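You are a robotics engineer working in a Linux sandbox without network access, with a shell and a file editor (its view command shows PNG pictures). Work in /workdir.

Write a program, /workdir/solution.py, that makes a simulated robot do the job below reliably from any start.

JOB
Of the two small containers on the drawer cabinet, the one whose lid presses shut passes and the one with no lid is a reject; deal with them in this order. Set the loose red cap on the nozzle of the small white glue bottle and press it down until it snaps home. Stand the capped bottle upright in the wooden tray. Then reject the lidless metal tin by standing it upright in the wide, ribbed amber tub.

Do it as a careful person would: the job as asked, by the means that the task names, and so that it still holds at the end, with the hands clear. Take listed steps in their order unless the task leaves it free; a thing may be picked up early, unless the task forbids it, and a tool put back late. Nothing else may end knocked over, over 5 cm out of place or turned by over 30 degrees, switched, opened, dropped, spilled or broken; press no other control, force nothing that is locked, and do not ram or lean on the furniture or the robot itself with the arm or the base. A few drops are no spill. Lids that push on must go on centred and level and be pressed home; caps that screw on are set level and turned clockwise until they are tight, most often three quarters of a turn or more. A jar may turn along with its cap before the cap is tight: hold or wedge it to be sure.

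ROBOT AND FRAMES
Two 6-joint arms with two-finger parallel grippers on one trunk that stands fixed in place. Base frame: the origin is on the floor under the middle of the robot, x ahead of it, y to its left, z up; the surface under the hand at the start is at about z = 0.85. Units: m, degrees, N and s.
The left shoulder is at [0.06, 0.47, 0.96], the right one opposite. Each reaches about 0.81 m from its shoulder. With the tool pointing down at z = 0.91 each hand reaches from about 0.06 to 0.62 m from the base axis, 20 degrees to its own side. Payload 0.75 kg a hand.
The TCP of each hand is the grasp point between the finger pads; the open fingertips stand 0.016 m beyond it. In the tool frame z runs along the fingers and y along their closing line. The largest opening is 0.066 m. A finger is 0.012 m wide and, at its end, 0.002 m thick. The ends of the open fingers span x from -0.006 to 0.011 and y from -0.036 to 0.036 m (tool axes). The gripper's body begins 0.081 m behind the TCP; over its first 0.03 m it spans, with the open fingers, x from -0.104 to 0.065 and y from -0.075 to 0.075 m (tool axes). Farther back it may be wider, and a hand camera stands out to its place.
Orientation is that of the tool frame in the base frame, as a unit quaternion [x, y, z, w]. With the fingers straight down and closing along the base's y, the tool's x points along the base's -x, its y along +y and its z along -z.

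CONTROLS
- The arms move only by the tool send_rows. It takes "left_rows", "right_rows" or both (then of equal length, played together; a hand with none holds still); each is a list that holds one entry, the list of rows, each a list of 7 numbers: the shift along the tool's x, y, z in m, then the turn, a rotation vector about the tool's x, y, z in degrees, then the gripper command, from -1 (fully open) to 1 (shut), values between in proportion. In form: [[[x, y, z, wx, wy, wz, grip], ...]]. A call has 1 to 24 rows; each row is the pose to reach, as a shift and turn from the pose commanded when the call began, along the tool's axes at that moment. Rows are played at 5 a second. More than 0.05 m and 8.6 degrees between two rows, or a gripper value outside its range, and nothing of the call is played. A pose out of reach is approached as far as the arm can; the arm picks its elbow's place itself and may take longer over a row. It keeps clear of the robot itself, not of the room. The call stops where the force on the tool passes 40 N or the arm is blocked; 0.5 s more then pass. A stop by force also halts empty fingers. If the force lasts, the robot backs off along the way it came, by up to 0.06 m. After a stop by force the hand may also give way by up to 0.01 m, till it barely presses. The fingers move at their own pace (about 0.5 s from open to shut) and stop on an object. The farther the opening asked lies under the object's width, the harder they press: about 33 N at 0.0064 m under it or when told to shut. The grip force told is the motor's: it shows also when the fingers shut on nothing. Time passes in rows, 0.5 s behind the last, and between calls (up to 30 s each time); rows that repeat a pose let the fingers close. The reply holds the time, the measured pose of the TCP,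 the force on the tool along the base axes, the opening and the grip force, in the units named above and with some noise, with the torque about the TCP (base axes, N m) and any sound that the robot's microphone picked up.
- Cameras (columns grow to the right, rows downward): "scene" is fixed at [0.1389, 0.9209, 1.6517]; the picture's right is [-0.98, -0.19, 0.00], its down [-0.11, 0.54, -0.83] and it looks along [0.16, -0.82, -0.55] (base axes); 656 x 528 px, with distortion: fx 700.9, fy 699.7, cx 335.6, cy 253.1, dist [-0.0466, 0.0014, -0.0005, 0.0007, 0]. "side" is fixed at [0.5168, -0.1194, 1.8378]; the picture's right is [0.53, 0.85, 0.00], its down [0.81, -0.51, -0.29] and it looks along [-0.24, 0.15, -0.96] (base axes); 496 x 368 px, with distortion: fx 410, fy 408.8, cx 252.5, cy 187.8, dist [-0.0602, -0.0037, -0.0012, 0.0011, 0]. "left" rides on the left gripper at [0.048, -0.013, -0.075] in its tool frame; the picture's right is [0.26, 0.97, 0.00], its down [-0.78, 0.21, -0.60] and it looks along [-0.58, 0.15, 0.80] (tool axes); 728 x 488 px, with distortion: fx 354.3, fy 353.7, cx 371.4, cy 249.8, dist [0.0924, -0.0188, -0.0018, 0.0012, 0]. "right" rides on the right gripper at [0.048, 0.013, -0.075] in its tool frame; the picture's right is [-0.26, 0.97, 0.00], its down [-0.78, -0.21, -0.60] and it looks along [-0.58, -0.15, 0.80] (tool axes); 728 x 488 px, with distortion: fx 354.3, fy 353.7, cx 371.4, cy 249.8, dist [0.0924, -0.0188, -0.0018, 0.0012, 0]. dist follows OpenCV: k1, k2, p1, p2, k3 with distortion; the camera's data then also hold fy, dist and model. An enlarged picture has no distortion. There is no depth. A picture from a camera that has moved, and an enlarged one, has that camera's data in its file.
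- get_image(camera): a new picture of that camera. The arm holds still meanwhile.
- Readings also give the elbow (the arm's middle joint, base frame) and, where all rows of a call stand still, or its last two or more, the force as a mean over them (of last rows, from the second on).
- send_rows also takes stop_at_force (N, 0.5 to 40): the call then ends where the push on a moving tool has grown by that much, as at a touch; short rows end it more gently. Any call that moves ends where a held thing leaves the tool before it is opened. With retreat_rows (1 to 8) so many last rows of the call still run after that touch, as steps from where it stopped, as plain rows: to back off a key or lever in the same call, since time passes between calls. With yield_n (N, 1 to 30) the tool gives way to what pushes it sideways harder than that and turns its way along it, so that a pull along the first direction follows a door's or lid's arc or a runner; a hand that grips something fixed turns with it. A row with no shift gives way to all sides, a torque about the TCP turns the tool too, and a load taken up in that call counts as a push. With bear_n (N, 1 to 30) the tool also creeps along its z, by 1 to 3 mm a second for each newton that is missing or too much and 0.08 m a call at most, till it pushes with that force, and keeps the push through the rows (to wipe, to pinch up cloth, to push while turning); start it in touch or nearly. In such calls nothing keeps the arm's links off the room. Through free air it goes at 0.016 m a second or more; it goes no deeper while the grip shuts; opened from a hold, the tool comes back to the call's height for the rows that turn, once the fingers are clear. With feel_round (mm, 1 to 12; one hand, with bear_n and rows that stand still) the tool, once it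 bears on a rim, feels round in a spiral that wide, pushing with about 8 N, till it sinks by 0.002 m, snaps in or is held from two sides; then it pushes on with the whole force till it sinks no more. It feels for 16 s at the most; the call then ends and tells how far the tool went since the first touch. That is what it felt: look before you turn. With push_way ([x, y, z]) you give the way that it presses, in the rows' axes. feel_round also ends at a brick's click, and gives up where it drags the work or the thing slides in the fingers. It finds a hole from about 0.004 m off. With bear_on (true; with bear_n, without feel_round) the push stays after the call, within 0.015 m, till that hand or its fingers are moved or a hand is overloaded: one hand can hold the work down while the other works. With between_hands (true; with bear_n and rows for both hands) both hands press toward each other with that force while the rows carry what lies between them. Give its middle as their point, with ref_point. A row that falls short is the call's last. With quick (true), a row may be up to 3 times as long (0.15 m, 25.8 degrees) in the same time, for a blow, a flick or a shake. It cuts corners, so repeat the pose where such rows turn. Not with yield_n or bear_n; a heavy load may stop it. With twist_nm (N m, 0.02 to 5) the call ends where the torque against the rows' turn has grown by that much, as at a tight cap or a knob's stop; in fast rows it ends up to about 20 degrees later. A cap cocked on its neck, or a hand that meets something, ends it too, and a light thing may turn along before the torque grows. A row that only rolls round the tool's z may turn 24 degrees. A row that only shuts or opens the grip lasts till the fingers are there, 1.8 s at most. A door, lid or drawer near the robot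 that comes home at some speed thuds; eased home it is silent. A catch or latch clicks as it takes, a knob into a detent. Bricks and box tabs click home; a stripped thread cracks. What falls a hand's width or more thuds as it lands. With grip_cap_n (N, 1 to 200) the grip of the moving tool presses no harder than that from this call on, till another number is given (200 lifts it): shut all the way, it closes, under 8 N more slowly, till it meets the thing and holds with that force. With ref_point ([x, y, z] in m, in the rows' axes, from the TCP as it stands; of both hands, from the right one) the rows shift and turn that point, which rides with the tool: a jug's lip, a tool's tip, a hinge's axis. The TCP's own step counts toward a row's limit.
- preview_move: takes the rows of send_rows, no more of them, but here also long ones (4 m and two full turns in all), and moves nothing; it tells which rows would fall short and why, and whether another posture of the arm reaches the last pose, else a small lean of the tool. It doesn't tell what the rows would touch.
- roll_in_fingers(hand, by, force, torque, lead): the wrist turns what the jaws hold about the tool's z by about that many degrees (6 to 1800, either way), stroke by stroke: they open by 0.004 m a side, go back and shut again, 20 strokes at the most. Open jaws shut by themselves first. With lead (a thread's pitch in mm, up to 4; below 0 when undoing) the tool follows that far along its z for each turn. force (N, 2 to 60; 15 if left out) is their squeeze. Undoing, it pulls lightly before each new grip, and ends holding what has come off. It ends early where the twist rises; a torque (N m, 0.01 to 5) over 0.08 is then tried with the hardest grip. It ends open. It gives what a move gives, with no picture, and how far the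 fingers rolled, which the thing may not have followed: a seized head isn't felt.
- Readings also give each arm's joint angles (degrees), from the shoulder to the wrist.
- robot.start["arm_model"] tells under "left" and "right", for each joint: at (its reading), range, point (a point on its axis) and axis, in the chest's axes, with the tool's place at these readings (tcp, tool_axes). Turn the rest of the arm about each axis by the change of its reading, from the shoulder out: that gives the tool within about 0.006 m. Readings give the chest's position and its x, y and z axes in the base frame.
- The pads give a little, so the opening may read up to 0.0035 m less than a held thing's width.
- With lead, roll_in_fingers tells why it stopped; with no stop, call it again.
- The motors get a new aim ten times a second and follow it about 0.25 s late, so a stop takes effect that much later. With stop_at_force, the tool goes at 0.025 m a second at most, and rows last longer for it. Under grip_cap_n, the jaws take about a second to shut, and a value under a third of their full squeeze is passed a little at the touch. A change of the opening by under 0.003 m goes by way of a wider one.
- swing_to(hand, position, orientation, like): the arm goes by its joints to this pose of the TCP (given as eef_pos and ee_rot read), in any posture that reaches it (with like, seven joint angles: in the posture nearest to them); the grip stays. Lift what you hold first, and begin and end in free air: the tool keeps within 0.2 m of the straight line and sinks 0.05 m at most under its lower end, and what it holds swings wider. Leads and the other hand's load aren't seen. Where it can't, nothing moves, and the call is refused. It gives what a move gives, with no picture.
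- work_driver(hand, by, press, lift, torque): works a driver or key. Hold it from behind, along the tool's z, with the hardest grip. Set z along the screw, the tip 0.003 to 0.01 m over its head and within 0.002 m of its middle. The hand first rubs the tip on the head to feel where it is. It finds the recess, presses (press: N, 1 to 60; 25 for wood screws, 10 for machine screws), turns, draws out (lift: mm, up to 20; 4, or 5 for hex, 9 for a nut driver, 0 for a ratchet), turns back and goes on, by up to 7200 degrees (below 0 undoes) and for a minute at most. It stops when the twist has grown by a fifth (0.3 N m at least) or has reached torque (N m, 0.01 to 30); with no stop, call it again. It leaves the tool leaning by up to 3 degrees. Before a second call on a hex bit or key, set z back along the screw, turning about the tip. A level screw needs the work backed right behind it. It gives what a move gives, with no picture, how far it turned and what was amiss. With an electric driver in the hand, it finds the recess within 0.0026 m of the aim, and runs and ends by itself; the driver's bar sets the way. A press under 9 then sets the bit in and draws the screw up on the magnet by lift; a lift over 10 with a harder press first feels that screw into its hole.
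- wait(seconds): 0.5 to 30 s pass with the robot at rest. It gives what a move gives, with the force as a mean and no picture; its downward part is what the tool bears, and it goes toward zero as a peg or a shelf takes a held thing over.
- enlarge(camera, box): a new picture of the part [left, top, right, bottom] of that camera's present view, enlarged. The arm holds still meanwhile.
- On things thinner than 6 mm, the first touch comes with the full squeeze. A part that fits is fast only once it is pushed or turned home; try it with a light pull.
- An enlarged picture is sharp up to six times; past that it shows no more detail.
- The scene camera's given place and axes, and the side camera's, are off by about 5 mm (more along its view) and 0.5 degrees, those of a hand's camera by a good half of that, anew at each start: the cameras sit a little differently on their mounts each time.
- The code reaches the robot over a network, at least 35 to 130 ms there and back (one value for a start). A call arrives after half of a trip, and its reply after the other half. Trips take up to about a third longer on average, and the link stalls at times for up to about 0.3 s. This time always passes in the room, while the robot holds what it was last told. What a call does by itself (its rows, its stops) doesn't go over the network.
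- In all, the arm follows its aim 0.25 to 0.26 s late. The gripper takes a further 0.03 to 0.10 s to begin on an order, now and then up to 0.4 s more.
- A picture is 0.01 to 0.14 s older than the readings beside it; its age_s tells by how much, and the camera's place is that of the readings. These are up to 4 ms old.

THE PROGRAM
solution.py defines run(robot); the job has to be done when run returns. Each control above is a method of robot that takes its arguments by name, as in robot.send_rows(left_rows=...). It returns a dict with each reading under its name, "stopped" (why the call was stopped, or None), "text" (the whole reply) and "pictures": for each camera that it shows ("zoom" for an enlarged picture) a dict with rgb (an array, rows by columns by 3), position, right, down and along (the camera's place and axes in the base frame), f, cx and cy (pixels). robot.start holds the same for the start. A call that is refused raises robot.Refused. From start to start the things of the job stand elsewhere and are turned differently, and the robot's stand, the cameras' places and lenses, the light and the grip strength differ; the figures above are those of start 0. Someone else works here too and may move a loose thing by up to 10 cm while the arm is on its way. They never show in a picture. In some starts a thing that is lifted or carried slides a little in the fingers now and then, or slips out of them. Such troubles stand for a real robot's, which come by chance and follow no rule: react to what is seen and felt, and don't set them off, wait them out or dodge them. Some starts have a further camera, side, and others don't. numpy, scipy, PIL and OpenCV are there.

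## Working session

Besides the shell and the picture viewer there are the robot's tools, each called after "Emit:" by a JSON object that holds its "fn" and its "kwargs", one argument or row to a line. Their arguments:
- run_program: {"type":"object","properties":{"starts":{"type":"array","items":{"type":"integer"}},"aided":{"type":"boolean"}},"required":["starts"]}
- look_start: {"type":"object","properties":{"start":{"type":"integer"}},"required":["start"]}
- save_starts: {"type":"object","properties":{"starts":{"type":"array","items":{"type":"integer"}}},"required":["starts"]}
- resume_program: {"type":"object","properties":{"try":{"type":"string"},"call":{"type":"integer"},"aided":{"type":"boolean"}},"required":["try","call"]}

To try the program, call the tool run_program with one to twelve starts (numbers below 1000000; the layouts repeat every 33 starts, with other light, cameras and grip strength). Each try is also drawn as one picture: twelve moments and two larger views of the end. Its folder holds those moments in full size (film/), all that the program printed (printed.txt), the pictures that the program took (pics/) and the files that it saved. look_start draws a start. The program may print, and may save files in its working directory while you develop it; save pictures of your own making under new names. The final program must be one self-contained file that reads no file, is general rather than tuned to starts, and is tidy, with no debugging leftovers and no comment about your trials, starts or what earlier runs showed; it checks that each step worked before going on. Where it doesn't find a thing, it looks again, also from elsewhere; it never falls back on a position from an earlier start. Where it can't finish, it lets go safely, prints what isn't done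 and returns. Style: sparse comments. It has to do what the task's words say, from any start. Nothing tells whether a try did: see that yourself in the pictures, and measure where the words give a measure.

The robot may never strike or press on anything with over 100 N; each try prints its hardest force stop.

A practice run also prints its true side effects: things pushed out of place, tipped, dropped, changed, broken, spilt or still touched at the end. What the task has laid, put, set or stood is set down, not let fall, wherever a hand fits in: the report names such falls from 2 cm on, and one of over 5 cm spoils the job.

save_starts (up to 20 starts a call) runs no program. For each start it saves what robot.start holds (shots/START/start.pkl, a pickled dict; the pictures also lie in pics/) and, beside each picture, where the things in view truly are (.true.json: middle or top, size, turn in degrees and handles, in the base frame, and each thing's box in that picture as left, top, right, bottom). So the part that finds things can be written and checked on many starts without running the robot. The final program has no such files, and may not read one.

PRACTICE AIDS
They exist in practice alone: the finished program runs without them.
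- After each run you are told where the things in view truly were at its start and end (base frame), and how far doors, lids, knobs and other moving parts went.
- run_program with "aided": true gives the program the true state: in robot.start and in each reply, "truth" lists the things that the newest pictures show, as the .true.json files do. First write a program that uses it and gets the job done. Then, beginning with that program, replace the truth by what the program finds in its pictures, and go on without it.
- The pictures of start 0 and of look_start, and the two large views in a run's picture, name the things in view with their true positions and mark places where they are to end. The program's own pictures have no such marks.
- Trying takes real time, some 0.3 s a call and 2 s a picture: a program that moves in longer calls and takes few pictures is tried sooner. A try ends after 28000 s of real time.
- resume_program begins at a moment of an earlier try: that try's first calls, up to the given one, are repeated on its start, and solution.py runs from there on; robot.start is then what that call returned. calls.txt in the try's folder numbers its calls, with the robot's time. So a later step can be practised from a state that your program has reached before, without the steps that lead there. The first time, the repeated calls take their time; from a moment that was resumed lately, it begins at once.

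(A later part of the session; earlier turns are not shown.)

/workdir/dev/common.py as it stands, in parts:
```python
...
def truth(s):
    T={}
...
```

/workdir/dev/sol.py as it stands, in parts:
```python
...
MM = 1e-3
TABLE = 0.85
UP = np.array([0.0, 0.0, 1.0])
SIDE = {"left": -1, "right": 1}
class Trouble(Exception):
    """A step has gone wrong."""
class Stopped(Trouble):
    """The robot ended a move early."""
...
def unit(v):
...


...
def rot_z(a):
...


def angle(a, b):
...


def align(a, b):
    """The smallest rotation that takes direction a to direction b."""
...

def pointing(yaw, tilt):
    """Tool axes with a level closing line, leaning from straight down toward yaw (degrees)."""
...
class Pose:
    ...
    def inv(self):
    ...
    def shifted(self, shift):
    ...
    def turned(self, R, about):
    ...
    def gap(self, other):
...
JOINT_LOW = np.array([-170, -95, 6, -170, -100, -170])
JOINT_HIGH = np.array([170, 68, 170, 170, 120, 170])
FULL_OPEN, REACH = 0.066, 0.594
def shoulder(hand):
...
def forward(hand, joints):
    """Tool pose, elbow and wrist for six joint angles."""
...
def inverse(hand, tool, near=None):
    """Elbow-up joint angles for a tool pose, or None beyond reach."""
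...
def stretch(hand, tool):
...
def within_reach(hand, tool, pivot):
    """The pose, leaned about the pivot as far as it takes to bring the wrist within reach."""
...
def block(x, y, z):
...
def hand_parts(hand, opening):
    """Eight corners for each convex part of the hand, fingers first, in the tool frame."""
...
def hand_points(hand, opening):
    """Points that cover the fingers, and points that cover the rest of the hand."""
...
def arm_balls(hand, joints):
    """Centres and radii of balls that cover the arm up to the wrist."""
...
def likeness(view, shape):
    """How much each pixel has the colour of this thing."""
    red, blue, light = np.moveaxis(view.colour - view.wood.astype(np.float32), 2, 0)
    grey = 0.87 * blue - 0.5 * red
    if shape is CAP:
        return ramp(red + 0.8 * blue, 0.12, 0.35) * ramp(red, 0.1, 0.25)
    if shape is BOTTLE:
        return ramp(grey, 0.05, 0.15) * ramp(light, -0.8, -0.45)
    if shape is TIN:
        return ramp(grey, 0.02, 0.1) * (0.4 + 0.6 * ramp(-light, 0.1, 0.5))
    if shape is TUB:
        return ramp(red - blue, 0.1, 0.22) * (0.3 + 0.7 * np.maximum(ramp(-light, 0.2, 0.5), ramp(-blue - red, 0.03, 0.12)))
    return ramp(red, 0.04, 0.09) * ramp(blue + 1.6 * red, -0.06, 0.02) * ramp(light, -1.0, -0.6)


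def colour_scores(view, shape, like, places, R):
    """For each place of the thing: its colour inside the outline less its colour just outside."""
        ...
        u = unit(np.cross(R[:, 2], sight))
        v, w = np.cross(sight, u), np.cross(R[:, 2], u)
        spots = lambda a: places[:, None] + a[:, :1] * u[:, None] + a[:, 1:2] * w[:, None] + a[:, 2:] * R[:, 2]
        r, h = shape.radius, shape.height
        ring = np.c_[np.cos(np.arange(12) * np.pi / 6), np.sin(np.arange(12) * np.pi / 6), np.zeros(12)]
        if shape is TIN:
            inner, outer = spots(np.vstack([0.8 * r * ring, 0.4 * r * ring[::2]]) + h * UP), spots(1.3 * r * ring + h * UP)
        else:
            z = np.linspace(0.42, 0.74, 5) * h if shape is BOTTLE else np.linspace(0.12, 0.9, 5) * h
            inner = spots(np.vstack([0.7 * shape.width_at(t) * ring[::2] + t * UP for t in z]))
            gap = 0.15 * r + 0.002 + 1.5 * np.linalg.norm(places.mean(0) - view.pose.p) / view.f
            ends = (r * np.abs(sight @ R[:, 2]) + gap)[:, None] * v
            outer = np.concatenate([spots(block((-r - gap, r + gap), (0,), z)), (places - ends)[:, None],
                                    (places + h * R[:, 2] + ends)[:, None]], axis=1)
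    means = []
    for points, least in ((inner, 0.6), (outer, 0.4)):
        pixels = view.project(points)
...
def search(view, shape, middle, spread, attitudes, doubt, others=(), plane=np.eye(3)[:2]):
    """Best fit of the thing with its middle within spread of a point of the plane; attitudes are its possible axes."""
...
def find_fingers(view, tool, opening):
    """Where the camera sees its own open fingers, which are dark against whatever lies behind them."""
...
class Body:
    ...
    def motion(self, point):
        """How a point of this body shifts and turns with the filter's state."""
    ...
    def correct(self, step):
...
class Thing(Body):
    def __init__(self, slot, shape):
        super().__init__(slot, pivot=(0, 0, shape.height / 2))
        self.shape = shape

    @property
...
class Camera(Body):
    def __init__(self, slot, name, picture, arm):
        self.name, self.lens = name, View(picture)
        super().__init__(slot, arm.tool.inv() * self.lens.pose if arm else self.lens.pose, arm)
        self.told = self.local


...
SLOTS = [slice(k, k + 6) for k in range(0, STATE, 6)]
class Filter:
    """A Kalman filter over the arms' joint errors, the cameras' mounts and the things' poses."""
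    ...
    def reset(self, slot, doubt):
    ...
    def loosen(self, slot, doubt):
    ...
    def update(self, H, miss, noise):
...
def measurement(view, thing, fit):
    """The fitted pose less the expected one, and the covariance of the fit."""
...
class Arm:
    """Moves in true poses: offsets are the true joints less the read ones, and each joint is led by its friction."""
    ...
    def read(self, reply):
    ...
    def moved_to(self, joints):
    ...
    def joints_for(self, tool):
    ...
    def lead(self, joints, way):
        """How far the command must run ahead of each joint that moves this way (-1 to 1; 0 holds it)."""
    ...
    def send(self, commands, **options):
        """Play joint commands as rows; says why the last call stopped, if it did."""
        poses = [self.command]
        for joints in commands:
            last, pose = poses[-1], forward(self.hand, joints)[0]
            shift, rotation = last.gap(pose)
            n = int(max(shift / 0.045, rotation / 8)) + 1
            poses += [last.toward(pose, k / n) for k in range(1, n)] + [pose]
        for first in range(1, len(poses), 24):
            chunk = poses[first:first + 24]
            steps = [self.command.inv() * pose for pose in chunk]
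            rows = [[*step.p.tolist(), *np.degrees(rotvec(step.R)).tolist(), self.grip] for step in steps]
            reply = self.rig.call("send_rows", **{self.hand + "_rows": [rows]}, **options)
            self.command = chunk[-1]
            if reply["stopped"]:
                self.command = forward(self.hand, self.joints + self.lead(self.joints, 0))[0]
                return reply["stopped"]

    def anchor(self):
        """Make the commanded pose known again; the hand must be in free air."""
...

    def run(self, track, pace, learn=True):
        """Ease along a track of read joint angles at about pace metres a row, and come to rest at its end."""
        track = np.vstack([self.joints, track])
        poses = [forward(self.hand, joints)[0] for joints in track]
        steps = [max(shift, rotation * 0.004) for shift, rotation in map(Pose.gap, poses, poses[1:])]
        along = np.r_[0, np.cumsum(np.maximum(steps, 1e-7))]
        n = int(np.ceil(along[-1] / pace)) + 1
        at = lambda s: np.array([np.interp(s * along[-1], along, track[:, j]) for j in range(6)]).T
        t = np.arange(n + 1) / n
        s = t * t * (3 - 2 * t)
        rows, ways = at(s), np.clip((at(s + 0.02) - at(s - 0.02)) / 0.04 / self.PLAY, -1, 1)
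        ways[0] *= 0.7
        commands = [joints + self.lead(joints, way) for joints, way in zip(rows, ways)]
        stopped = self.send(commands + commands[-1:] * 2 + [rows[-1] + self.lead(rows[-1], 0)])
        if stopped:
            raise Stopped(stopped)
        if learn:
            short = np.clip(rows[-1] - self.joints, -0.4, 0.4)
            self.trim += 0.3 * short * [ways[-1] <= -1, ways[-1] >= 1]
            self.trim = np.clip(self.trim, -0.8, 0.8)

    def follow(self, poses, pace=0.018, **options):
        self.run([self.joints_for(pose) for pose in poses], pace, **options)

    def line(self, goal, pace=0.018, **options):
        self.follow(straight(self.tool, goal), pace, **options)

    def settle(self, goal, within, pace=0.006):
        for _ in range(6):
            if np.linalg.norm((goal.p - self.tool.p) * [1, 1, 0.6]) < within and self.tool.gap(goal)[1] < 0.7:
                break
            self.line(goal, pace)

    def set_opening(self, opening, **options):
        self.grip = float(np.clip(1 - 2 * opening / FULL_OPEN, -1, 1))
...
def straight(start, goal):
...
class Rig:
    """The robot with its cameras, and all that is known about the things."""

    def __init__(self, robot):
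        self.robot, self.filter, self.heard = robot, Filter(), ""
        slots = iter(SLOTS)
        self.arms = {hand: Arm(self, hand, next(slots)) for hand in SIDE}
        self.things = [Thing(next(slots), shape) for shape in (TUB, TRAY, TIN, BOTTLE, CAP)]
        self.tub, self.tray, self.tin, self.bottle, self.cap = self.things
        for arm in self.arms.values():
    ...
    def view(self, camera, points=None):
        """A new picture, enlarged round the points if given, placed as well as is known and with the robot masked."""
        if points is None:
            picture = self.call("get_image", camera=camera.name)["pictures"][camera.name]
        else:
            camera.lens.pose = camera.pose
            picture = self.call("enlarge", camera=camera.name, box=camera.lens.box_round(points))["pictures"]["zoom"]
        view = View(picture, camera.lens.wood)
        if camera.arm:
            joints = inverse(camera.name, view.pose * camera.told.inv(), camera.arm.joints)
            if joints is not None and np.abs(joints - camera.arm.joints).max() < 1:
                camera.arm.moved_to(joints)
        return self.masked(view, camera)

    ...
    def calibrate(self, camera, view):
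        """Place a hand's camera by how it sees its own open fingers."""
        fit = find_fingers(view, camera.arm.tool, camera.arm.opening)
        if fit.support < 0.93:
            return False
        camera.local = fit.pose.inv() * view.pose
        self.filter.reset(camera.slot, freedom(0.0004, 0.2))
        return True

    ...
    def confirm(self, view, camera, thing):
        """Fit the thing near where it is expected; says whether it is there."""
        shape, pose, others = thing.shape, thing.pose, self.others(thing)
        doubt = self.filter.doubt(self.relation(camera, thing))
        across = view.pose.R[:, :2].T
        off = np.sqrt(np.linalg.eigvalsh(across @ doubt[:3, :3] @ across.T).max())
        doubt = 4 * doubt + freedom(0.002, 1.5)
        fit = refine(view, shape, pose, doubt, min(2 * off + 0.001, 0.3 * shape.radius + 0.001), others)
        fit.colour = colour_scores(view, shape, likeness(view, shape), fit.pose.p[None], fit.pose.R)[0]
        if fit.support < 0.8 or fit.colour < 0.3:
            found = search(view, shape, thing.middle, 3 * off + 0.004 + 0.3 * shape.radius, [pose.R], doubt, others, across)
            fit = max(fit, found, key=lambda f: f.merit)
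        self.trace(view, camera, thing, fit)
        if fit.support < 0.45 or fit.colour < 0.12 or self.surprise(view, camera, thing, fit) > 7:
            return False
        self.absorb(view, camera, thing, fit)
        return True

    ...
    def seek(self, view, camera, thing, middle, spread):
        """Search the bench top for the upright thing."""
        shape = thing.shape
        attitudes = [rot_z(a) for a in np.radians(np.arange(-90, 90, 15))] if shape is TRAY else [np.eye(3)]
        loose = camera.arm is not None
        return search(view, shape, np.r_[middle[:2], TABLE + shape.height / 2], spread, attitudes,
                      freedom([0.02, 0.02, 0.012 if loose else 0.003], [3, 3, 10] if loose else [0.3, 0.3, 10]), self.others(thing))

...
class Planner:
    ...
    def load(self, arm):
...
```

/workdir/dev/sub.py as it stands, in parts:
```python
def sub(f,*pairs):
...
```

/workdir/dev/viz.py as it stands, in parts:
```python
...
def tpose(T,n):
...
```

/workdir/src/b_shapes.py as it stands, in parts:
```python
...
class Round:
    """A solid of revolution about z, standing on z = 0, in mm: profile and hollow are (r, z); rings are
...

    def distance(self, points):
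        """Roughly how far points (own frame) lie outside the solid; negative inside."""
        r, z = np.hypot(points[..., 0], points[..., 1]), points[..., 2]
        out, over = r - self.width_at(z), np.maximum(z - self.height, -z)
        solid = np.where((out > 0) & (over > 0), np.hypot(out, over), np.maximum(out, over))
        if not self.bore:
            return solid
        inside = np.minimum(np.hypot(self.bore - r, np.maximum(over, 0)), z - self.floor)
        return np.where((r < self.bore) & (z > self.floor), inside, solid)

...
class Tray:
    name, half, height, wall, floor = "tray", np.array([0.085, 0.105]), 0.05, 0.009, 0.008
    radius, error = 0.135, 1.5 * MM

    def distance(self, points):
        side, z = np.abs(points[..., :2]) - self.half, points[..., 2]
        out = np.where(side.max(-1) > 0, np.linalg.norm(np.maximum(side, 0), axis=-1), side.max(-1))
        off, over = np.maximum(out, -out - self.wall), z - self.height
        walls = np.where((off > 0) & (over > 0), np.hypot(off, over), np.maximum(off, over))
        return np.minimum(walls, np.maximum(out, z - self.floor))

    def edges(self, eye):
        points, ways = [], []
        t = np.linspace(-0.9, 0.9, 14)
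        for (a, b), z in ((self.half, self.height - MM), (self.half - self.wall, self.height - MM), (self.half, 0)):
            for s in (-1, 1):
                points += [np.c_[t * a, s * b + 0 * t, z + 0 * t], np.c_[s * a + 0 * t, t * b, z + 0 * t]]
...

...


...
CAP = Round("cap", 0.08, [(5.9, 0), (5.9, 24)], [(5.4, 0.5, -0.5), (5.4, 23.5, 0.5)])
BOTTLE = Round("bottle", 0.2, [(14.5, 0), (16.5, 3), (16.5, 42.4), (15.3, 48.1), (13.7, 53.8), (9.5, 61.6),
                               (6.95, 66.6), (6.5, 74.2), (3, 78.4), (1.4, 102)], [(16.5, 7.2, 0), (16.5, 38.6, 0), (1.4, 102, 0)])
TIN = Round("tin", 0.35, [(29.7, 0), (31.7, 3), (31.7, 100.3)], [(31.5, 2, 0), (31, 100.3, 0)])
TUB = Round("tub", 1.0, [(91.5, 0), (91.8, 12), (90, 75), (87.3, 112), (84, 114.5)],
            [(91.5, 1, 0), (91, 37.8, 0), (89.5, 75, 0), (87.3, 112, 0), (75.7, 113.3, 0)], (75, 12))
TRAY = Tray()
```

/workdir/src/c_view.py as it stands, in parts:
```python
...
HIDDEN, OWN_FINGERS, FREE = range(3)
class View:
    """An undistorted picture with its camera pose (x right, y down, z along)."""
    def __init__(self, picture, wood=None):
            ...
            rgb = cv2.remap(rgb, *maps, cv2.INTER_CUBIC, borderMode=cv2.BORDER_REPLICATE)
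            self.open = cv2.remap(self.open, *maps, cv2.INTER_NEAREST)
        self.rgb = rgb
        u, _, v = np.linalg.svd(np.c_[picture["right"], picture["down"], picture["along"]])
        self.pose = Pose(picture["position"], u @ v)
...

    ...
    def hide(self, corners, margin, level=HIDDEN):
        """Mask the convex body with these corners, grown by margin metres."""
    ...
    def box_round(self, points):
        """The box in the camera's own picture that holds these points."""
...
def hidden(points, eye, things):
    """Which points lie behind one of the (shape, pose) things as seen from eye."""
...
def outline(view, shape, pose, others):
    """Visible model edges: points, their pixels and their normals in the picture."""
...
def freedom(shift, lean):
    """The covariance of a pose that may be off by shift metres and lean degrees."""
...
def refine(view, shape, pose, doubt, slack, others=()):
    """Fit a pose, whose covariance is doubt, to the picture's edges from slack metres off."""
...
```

View /workdir/v/a.png

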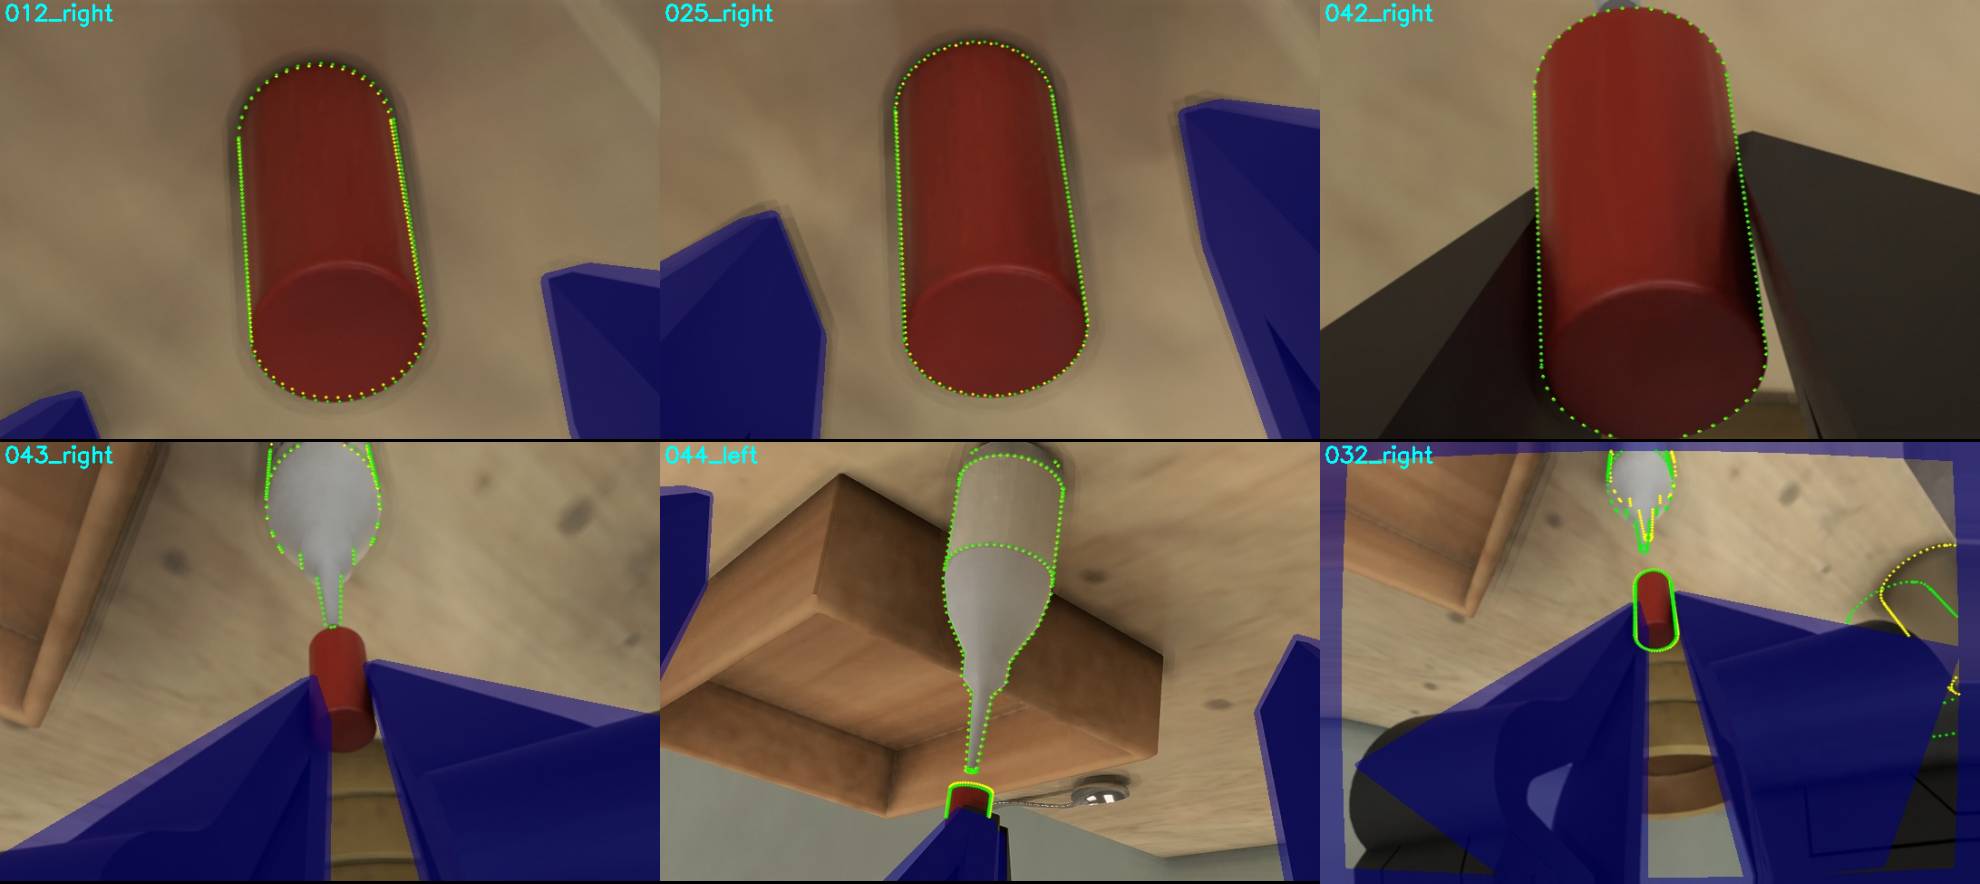

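```bash
cd /workdir/dev && cat t_off.py && python - <<'E'
import pickle,glob
for r in ('008','009'):
    L=pickle.load(open(glob.glob(f'/workdir/runs/{r}*/log.pkl')[0],'rb'))
    for i,(n,k,o,_) in enumerate(L):
        if 'snap' in o.get('text',''): print(r,i,n,{a:b for a,b in o.items() if a in('heard','stopped')}); print([l for l in o['text'].split('\n') if 'snap' in l]); print(list(o))
print(L[0][2]['truth'])
E
```

```text
from viz import *; import exp1,wrap,time
class R: pass
for s in (15,0,14):
    r=R(); r.start=start(s); r.Refused=Exception; t=time.time()
    rig=Rig(wrap.Log(r)); pl=Planner(rig); exp1.survey(rig); print(time.time()-t)
    print([ (n,((t.pose.p-tpose(truth(s),n).p)*1e3).round(1)) for t in rig.things for n in [t.shape.name]])
    rig.arms['left'].joints=inverse('left',Pose([.2,.34,1.1],pointing(-45,10))); print(rig.arms['left'].joints)
    w,arm,tilt,a,b=exp1.plan_cap(rig,pl); print(time.time()-t); print([len(l) for l in pl.route(arm,a,[rig.cap])],time.time()-t)
009 73 send_rows {'stopped': None, 'heard': 'snap'}
['heard: snap']
['stopped', 'text', 'clock', 'left_eef_pos', 'left_ee_rot', 'left_force', 'left_wrist_torque', 'left_gripper_width', 'left_finger_force', 'left_joint angles', 'left_elbow', 'right_eef_pos', 'right_ee_rot', 'right_force', 'right_wrist_torque', 'right_gripper_width', 'right_finger_force', 'right_joint angles', 'right_elbow', "right joints allow a turn about the tool's z of", 'chest position', 'chest axes', 'heard', 'truth', 'pictures']
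[{'name': 'labelled thin-glue bottle', 'centre': [0.37, -0.089, 0.902], 'size': [0.033, 0.033, 0.104], 'yaw': 34.0, 'tilt': 0, 'foot_top_z': [0.85, 0.954]}, {'name': 'wooden tray', 'top': [0.417, -0.24, 0.858], 'size': [0.19, 0.15], 'yaw': 88.0}, {'name': 'swab tin', 'centre': [0.305, 0.155, 0.9], 'size': [0.064, 0.064, 0.1], 'yaw': -109.0, 'tilt': 0, 'foot_top_z': [0.85, 0.95]}, {'name': 'wax tub', 'top': [0.547, 0.061, 0.862], 'size': [0.12, 0.12], 'yaw': -65.0}, {'name': 'nozzle cap', 'centre': [0.297, 0.0, 0.862], 'size': [0.012, 0.012, 0.024], 'yaw': 90.0, 'tilt': 0, 'foot_top_z': [0.85, 0.874]}, {'name': 'wooden tray', 'centre': [0.417, -0.24, 0.875], 'size': [0.21, 0.17, 0.05], 'yaw': 90.0, 'tilt': 0, 'foot_top_z': [0.85, 0.9]}, {'name': 'amber glue tub', 'centre': [0.547, 0.061, 0.907], 'size': [0.184, 0.184, 0.115], 'yaw': -65.0, 'tilt': 0, 'foot_top_z': [0.85, 0.965]}, {'name': 'lid', 'centre': [0.48, 0.42, 1.033], 'size': [0.038, 0.038, 0.016], 'yaw': -100.0, 'tilt': 0, 'foot_top_z': [1.025, 1.041]}, {'name': 'top abrasives cabinet drawer', 'centre': [0.471, -0.08, 0.719], 'handles': [[0.267, -0.08, 0.736]], 'moves': 'slides', 'axis': [-1.0, 0.0, 0.0], 'now': 0.0, 'shut_open': [0.0, 0.385]}, {'name': 'wood-glue bottle', 'centre': [0.48, 0.42, 0.944], 'size': [0.084, 0.084, 0.188], 'yaw': -100.0, 'tilt': 0, 'foot_top_z': [0.85, 1.038]}]
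```

```bash
cd /workdir && cp -r src src_old1 && cat > src/g_rig.py <<'E'


# ---------------------------------------------------------------- looking

class Rig:
    """The robot with its cameras, and all that is known about the things."""

    def __init__(self, robot):
        self.robot, self.filter, self.heard = robot, Filter(), ""
        slots = iter(SLOTS)
        self.arms = {hand: Arm(self, hand, next(slots)) for hand in SIDE}
        self.things = [Thing(next(slots), shape) for shape in (TUB, TRAY, TIN, BOTTLE, CAP)]
        self.tub, self.tray, self.tin, self.bottle, self.cap = self.things
        for arm in self.arms.values():
            arm.read(robot.start)
            self.filter.reset(arm.slot, np.diag([1.0, 1.0, 1.0, 3.0, 2.5, 4.0]) ** 2)
        pictures = robot.start["pictures"]
        self.cameras = {name: Camera(next(slots), name, pictures[name], self.arms.get(name))
                        for name in ("scene", "side", "left", "right") if name in pictures}
        for camera in self.cameras.values():
            self.filter.reset(camera.slot, freedom(0.004, 0.3) if camera.arm else freedom(0.007, 0.5))

    def call(self, control, **arguments):
        reply = getattr(self.robot, control)(**arguments)
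        self.heard += reply.get("heard") or ""
        if not reply.get("pictures"):
            for arm in self.arms.values():
                arm.read(reply)
        return reply

    def view(self, camera, things=()):
        """A new picture, enlarged round the things if any, placed as well as is known and with the robot masked."""
        if things:
            camera.lens.pose = camera.pose
            box = camera.lens.box_round(np.vstack([self.surroundings(camera, thing) for thing in things]))
            picture = self.call("enlarge", camera=camera.name, box=box)["pictures"]["zoom"]
        else:
            picture = self.call("get_image", camera=camera.name)["pictures"][camera.name]
        view = View(picture, camera.lens.wood)
        if camera.arm:
            joints = inverse(camera.name, view.pose * camera.told.inv(), camera.arm.joints)
            if joints is not None and np.abs(joints - camera.arm.joints).max() < 1:
                camera.arm.moved_to(joints)
        return self.masked(view, camera)

    def surroundings(self, camera, thing):
        margin = 0.003 + 2 * self.blur(camera, thing)
        hull = thing.pose(thing.shape.hull())
        return np.vstack([hull + margin * way for way in np.vstack([camera.pose.R.T[:2], -camera.pose.R.T[:2]])])

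    def masked(self, view, camera):
        view.pose, view.open = camera.pose, view.frame
        for arm in self.arms.values():
            parts = arm.tool(hand_parts(arm.hand, arm.opening))
            for part in parts[:2] if arm is camera.arm else parts:
                view.hide(part, 0.0005, OWN_FINGERS if arm is camera.arm else HIDDEN)
            if arm is not camera.arm:
                for centre, radius in zip(*arm_balls(arm.hand, arm.joints + arm.offsets)):
                    view.hide(centre + block(*[(-0.55 * radius, 0.55 * radius)] * 3), 0)
        return view

    def calibrate(self, camera, view):
        """Place a hand's camera by how it sees its own open fingers."""
        fit = find_fingers(view, camera.arm.tool, camera.arm.opening)
        camera.calibrated = fit.support > 0.93
        if camera.calibrated:
            camera.local = fit.pose.inv() * view.pose
            self.filter.reset(camera.slot, freedom(0.0004, 0.2))

    def known(self):
        return [thing for thing in self.things if thing.local]

    def others(self, thing):
        return [(t.shape, t.pose) for t in self.known() if t is not thing]

    def relation(self, camera, thing):
        return thing.motion(thing.middle) - camera.motion(thing.middle)

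    def blur(self, camera, thing):
        """How far across the camera's view the thing may be from where it is expected."""
        across = camera.pose.R[:, :2].T
        return np.sqrt(np.linalg.eigvalsh(self.filter.doubt(across @ self.relation(camera, thing)[:3])).max())

    def in_sight(self, view, camera, thing):
        held = thing.arm and thing.arm is camera.arm
        view.needs = OWN_FINGERS if held and thing.shape is not TIN else FREE
        return outline(view, thing.shape, thing.pose, self.others(thing))[3] > (0.12 if held else 0.22)

    def would_see(self, camera, thing):
        return self.in_sight(self.masked(camera.lens, camera), camera, thing)

    def absorb(self, view, camera, thing, fit):
        miss, noise = measurement(view, thing, fit)
        step = self.filter.update(self.relation(camera, thing), miss, noise)
        for arm in self.arms.values():
            arm.offsets = arm.offsets + step[arm.slot]
        for body in [*self.cameras.values(), *self.known()]:
            body.correct(step[body.slot])
        view.pose = camera.pose

    def surprise(self, view, camera, thing, fit, slack=0):
        miss, noise = measurement(view, thing, fit)
        H = self.relation(camera, thing)
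        spread = self.filter.doubt(H) + noise + H[:, thing.slot] @ (slack * thing.play) @ H[:, thing.slot].T
        return np.sqrt(miss @ np.linalg.solve(spread, miss))

    def confirm(self, view, camera, thing):
        """Fit the thing near where it is expected; says whether it is there."""
        shape, pose, others = thing.shape, thing.pose, self.others(thing)
        off = self.blur(camera, thing)
        doubt = 4 * self.filter.doubt(self.relation(camera, thing)) + freedom(0.002, 1.5)
        fit = refine(view, shape, pose, doubt, min(2 * off + 0.001, 0.3 * shape.radius + 0.001), others)
        fit.colour = colour_scores(view, shape, likeness(view, shape), fit.pose.p[None], fit.pose.R)[0]
        if fit.support < 0.8 or fit.colour < 0.3:
            found = search(view, shape, thing.middle, 3 * off + 0.004 + 0.3 * shape.radius, [pose.R], doubt, others,
                           view.pose.R[:, :2].T)
            fit = max(fit, found, key=lambda f: f.merit)
        self.trace(view, camera, thing, fit)
        if fit.support < 0.45 or fit.colour < 0.12:
            return False
        if self.surprise(view, camera, thing, fit) > 5:
            if fit.support < 0.65 or self.surprise(view, camera, thing, fit, 1) > 5:
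                return False
            self.filter.loosen(thing.slot, thing.play)
        self.absorb(view, camera, thing, fit)
        return True

    def trace(self, *a):
        pass

    def look(self, camera, things=()):
        """Confirm these things in an enlarged picture, or all in a whole one; says for each in sight if it is there."""
        view = self.view(camera, things)
        return {thing: self.confirm(view, camera, thing) for thing in things or self.known()
                if self.in_sight(view, camera, thing)}

    def floor(self, thing, point):
        """The height of what the thing would rest on at this point."""
        for box in (self.tub, self.tray):
            if box.local and thing not in (self.tub, self.tray) and box.shape.margin(box.pose.inv()(point)) > 0:
                return TABLE + box.shape.floor
        return TABLE

    def put(self, thing, pose, sigma):
        """Take the thing as resting in the pose nearest to this one, give or take sigma metres."""
        middle, shape = pose(thing.pivot), thing.shape
        lying = angle(pose.axis, UP) > 45
        axis = unit(pose.axis * [1, 1, 0]) if lying else UP
        middle[2] = self.floor(thing, middle) + (shape.radius if lying else shape.height / 2)
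        thing.local, thing.arm = Pose(middle - axis * shape.height / 2, align(pose.axis, axis) @ pose.R), None
        self.filter.reset(thing.slot, freedom([sigma, sigma, 0.0003], [0.1, 0.1, 10]))

    def take(self, thing, arm):
        thing.local, thing.arm = arm.tool.inv() * thing.pose, arm
        self.filter.reset(thing.slot, freedom(0.0015, 3))

    def lose(self, thing):
        if thing.local:
            thing.last, thing.local, thing.arm = thing.middle, None, None

    def seek(self, view, camera, thing, middle, spread):
        """Search the bench top for the upright thing."""
        shape, view.needs = thing.shape, FREE
        attitudes = [rot_z(a) for a in np.radians(np.arange(-90, 90, 15))] if shape is TRAY else [np.eye(3)]
        doubt = freedom([0.02, 0.02, 0.012], [3, 3, 10]) if camera.arm else freedom([0.02, 0.02, 0.004], [0.3, 0.3, 10])
        fit = search(view, shape, np.r_[middle[:2], TABLE + shape.height / 2], spread, attitudes, doubt, self.others(thing))
        self.trace(view, camera, thing, fit)
        return fit

    def adopt(self, view, camera, thing, fit):
        self.put(thing, fit.pose, 0.05)
        self.absorb(view, camera, thing, fit)
E
cat > src/h_plan.py <<'E'


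# ---------------------------------------------------------------- planning

class Grip:
    """A way to hold a thing: which point of it lies how far beyond the TCP, and the tool's tilt against its axis."""

    def __init__(self, point, depth, tilt, width, opening, cost, squeeze=200):
        R = pointing(0, tilt)
        self.held = Pose(np.array(point) - R @ [0.0025, 0, depth], R).inv()
        self.width, self.opening, self.cost, self.squeeze = width, opening, cost, squeeze


def grips(thing):
    if thing.shape is TIN:
        return [Grip((0, s * 0.0313, 0.087), 0.007, tilt, 0.0, 0.026, 0.0001 * tilt) for s in (-1, 1) for tilt in range(0, 51, 5)]
    height = thing.shape.height - 0.008
    return [Grip((0, 0, height), 0.009, tilt, 0.012, 0.03, 0.00015 * abs(tilt - 15)) for tilt in range(10, 51, 5)]


def bearing(hand, point):
    way = point - shoulder(hand)
    return np.degrees(np.arctan2(way[1], way[0]))


def way_out(tool):
    return unit(UP - tool.axis)


def awkwardness(hand, tool):
    """How poorly the arm takes this pose, in metres of clearance that avoiding it is worth."""
    joints = inverse(hand, tool)
    if joints is None:
        return 1.0
    spare = np.minimum(joints - JOINT_LOW, JOINT_HIGH - joints).min()
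    return (2 * max(stretch(hand, tool) - REACH + 0.012, 0) + 0.002 * max(16 - joints[4], 0) + 0.004 * max(10 - spare, 0)
            + 0.00004 * abs(joints[3]) + 0.00002 * abs(joints[5]) + 0.0002 * max(abs(joints[5]) - 80, 0))


def watching(hand, point, tilt, distance, swing=0):
    """The tool pose from which the hand's camera sees the point just ahead of the fingertips."""
    R = pointing(bearing(hand, point) + swing, tilt)
    eye = np.array([0.048, 0.013 * SIDE[hand], -0.075])
    return Pose(point - R @ (eye + distance * unit(np.array([-0.42, -0.12 * SIDE[hand], 0.9]))), R)


def parked(hand):
    return Pose([0.15, -0.24 * SIDE[hand], 1.1], pointing(30 * SIDE[hand], 15))


class Planner:
    ROOM = 0.022

    def __init__(self, rig):
        self.rig = rig

    def load(self, arm):
        return [t for t in self.rig.known() if t.arm is arm]

    def clearance(self, arm, tool, opening, meant=(), load=()):
        """Least distance from the hand, its arm and its load to anything; fingers and load may touch what is meant."""
        joints = inverse(arm.hand, tool)
        if joints is None or (joints < JOINT_LOW).any() or (joints > JOINT_HIGH).any():
            return -1.0
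        fingers, body = map(tool, hand_points(arm.hand, round(opening, 3)))
        near = np.vstack([fingers] + [(tool * thing.local)(thing.shape.hull()) for thing in load])
        centres, radii = arm_balls(arm.hand, joints)
        gaps = [body[:, 2].min() - TABLE, (centres[:, 2] - radii)[5:].min() - TABLE]
        gaps.append(near[:, 2].min() - TABLE + (0.018 if meant else 0))
        for thing in self.rig.known():
            if thing.arm is not arm:
                inside = thing.pose.inv()
                gaps.append(thing.shape.distance(inside(body)).min())
                gaps.append((thing.shape.distance(inside(centres)) - radii).min())
                if thing not in meant:
                    gaps.append(thing.shape.distance(inside(near)).min())
        return min(gaps)

    def apart(self, arm, tool):
        """Least distance from the hand to the other arm."""
        other = self.rig.other(arm)
        balls, sizes = arm_balls(other.hand, other.joints)
        balls = np.vstack([balls, other.tool([[0, 0, -0.01], [0, 0, -0.05], [-0.02, 0, -0.11]])])
        points = tool(np.vstack(hand_points(arm.hand, round(arm.opening, 3)))[::4])
        return (np.linalg.norm(points[:, None] - balls, axis=2) - np.r_[sizes, 0.04, 0.06, 0.1]).min() - 0.015

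    def best(self, options, room):
        """Of (cost, poses) options, the one whose clearance less its cost is greatest, with that worth."""
        best = (-np.inf, None)
        for cost, poses in sorted(options, key=lambda option: option[0]):
            if self.ROOM - cost <= best[0]:
                break
            worth = self.ROOM - cost
            for tool in poses:
                worth = min(worth, room(tool) - cost)
                if worth <= best[0]:
                    break
            else:
                best = (worth, poses[0])
        return best

    def stance(self, arm, held, spots, opening, meant=(), rise=0.04):
        """The best tool pose that has a thing, held thus, at one of the (cost, pose) spots."""
        options = []
        for extra, spot in spots:
            first = spot * held.inv()
            for a in np.radians(np.arange(0, 360, 10)):
                tool = (spot * Pose((0, 0, 0), rot_z(a))) * held.inv() if a else first
                if tool.axis[2] > -0.3 or stretch(arm.hand, tool) > REACH:
                    continue
                cost = extra + awkwardness(arm.hand, tool)
                if cost < 0.04:
                    raised = within_reach(arm.hand, tool.shifted(rise * UP), spot.p + rise * UP)
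                    cost = max(cost, extra + awkwardness(arm.hand, raised) - 0.024) + 0.0006 * tool.gap(raised)[1]
                    options.append((cost, [tool, tool.shifted(0.04 * way_out(tool)), raised]))
        return self.best(options, lambda tool: self.clearance(arm, tool, opening, meant))

    def lookout(self, arm, point, distances=(0.26, 0.32), tilts=(0, 15, 30), ignored=()):
        """A clear pose from which the hand's camera sees the point, or None."""
        things = [(t.shape, t.pose) for t in self.rig.known() if t not in ignored]
        options = []
        for distance in distances:
            for tilt in tilts:
                for swing in (0, -30, 30, -60, 60):
                    tool = watching(arm.hand, point, tilt, distance, swing)
                    covered = hidden(point[None], (tool * self.rig.cameras[arm.hand].local).p, things)[0]
                    options.append((awkwardness(arm.hand, tool) + 0.05 * (distance - distances[0]) + 0.015 * covered
                                    + 0.0001 * abs(tilt - tilts[0]), [tool]))
        room = lambda tool: min(self.clearance(arm, tool, arm.opening) - 0.015, self.apart(arm, tool))
        worth, tool = self.best(options, room)
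        return tool if worth > 0 else None

    def leg(self, arm, start, goal):
        foot = next((thing.local.p for thing in self.load(arm)), np.zeros(3))
        return [within_reach(arm.hand, tool, tool(foot)) for tool in straight(start, goal)]

    def route(self, arm, goal):
        """Legs of a clear way to the goal: straight if it can be, else over the things."""
        start, load = arm.tool, self.load(arm)
        room = lambda tool: min(self.clearance(arm, tool, arm.opening, (), load), self.apart(arm, tool))
        ends = [(end.p, room(end)) for end in (start, within_reach(arm.hand, goal, goal.p))]
        best = (-np.inf, None)
        for neutral in (False, True):
            for height in (0, 0.96, 0.99, 1.02, 1.05, 1.075, 1.1, 1.13):
                a, b = (end.shifted(max(height - end.p[2], 0) * UP) for end in (start, goal))
                between = (a.p + b.p) / 2
                stops = [start, a] + [Pose(between, pointing(bearing(arm.hand, between), 10))] * neutral + [b, goal]
                legs = [self.leg(arm, p, q) for p, q in zip(stops, stops[1:]) if p.gap(q)[0] > 1e-6 or p.gap(q)[1] > 1e-3]
                poses = [start] + [tool for leg in legs for tool in leg]
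                joints = [inverse(arm.hand, tool) for tool in poses]
                if any(q is None for q in joints) or np.abs(np.diff(joints, axis=0)).max(initial=0) > 25:
                    continue
                spare = min(room(tool) - min(self.ROOM, *(gap - 0.002 + 0.15 * np.linalg.norm(tool.p - p) for p, gap in ends))
                            for tool in poses)
                if spare >= 0:
                    return legs
                best = max(best, (spare, legs), key=lambda option: option[0])
        if best[0] < -0.014:
            raise Trouble("there is no clear way")
        return best[1]

    def travel(self, arm, goal):
        for leg in self.route(arm, goal):
            arm.follow(leg, 0.014 if self.load(arm) else 0.02, learn=False)

    def slide(self, arm, goal, pace=0.008, learn=True):
        arm.follow(self.leg(arm, arm.tool, goal), pace, learn)

    def settle(self, arm, goal, within):
        for _ in range(5):
            if np.linalg.norm((goal.p - arm.tool.p) * [1, 1, 0.6]) < within and arm.tool.gap(goal)[1] < 0.7:
                break
            self.slide(arm, goal, 0.006)
E
cat > src/i_job.py <<'E'


# ---------------------------------------------------------------- the job

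BENCH, BENCH_HALF = np.array([0.5, -0.05, TABLE]), (0.28, 0.42)
SEAT = 0.081


class Job:
    def __init__(self, robot):
        self.rig = Rig(robot)
        self.plan = Planner(self.rig)

    # finding things

    def survey(self):
        rig = self.rig
        views = {camera: View(rig.robot.start["pictures"][name]) for name, camera in rig.cameras.items()}
        for camera, view in views.items():
            if camera.arm:
                rig.calibrate(camera, view)
                camera.arm.anchor()
            rig.masked(view, camera)
        scene = rig.cameras["scene"]
        for thing in rig.things:
            fit = rig.seek(views[scene], scene, thing, BENCH, BENCH_HALF)
            if fit.merit > 0.3:
                rig.adopt(views[scene], scene, thing, fit)
        for camera, view in views.items():
            for thing in rig.known():
                if camera is not scene and rig.in_sight(view, camera, thing):
                    rig.confirm(view, camera, thing)
        for camera in views:
            for tilt in (15, 0, 30):
                if camera.arm and not camera.calibrated:
                    self.plan.travel(camera.arm, Pose([0.33, -0.2 * SIDE[camera.name], 1.1], pointing(0, tilt)))
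                    view = rig.view(camera)
                    view.open = view.frame
                    rig.calibrate(camera, view)

    def free_cameras(self):
        return [camera for camera in self.rig.cameras.values() if not (camera.arm and self.plan.load(camera.arm))]

    def viewpoints(self, point, roam):
        """The cameras as they stand, then the empty hands taken to places from which they see more."""
        yield from self.rig.cameras.values()
        places = [point] + [np.array([x, y, TABLE]) for x in (0.38, 0.56) for y in (0.15, -0.05, -0.25)]
        for place in places if roam else ():
            for arm in sorted(self.rig.arms.values(), key=lambda arm: np.linalg.norm(shoulder(arm.hand) - place)):
                if not self.plan.load(arm):
                    self.make_way(arm)
                    tool = self.plan.lookout(arm, np.r_[place[:2], TABLE], (0.36, 0.42))
                    if tool:
                        self.plan.travel(arm, tool)
                        yield self.rig.cameras[arm.hand]
                        yield self.rig.cameras["scene"]
                        break

    def locate(self, thing, roam=True):
        """Search for a thing that is not where it was; says whether it is found."""
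        rig = self.rig
        rig.lose(thing)
        areas = [(BENCH, BENCH_HALF)] if thing.last is None else [(thing.last, 0.13), (BENCH, BENCH_HALF)]
        for camera in self.viewpoints(areas[0][0], roam):
            view = rig.view(camera)
            for middle, spread in areas if roam else areas[:1]:
                fit = rig.seek(view, camera, thing, middle, spread)
                if fit.merit > 0.3:
                    rig.put(thing, fit.pose, 0.01)
                    closer = rig.view(camera, [thing])
                    fit = rig.seek(closer, camera, thing, fit.pose(thing.pivot), 0.02)
                    if fit.merit > 0.4:
                        rig.adopt(closer, camera, thing, fit)
                        return True
                    thing.local = None
        return False

    def verify(self, thing, first=None):
        """Whether a camera shows the thing where it is expected; None if none has it in sight."""
        rig, verdict = self.rig, None
        for camera in sorted(rig.cameras.values(), key=lambda camera: camera is not first):
            if rig.would_see(camera, thing):
                if rig.look(camera, [thing]).get(thing):
                    return True
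                verdict = False
        return verdict

    def keep_track(self, camera):
        """Look over everything in sight, and find again what has been moved."""
        for thing, there in self.rig.look(camera).items():
            if not there and not thing.arm and not self.verify(thing, camera):
                old = thing.pose
                if not self.locate(thing, roam=False):
                    self.rig.put(thing, old, 0.02)

    def expect(self, thing, first):
        if self.verify(thing, first) is False:
            if not thing.arm:
                self.rig.lose(thing)
            raise Trouble(f"the {thing.shape.name} is not where it was")

    # handling things

    def make_way(self, arm):
        other = self.rig.other(arm)
        if other.tool.gap(parked(other.hand))[0] > 0.04:
            self.plan.travel(other, parked(other.hand))

    def spots(self, thing, box):
        """Where the thing might stand in the tray or the tub, each with a cost."""
        step = 0.035 if box.shape is TRAY else 0.013
        offsets = [p for p in block(*[np.arange(-2, 3) * step] * 2, (0,))
                   if box.shape.margin(p) > thing.shape.radius + 0.014]
        return [(0.0025 * np.linalg.norm(p) / step, Pose(box.pose(p + box.shape.floor * UP))) for p in offsets]

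    def choose(self, thing, spots, meant, rise, bias=()):
        """The arm, grip and stance that serve best both to pick the thing and to bring it to one of the spots."""
        best = (0.0, None)
        for arm in self.rig.arms.values():
            for grip in sorted(grips(thing), key=lambda grip: grip.cost):
                cost = grip.cost + 0.006 * (arm in bias)
                if Planner.ROOM - cost <= best[0] - 0.02:
                    break
                worth, tool = self.plan.stance(arm, grip.held, [(0, thing.pose)], grip.opening, [thing])
                if worth - cost + 0.02 > best[0]:
                    worth = min(worth, self.plan.stance(arm, grip.held, spots, grip.width + 0.012, [thing, *meant], rise)[0])
                    best = max(best, (worth - cost + 0.02, (arm, grip, tool)), key=lambda option: option[0])
        if not best[1]:
            raise Trouble(f"there is no way to take the {thing.shape.name}")
        self.note("choose", best[0] - 0.02, best[1][0].hand, angle(best[1][2].axis, -UP), inverse(best[1][0].hand, best[1][2]))
        return best[1]

    def pick(self, thing, arm, grip, stance):
        rig, plan, camera = self.rig, self.plan, self.rig.cameras[arm.hand]
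        planned = thing.pose

        def goal(back):
            tool = stance.turned(align(planned.axis, thing.pose.axis), planned.p).shifted(thing.pose.p - planned.p)
            return tool.shifted(back * way_out(tool))

        self.make_way(arm)
        if abs(arm.opening - FULL_OPEN) > 0.003:
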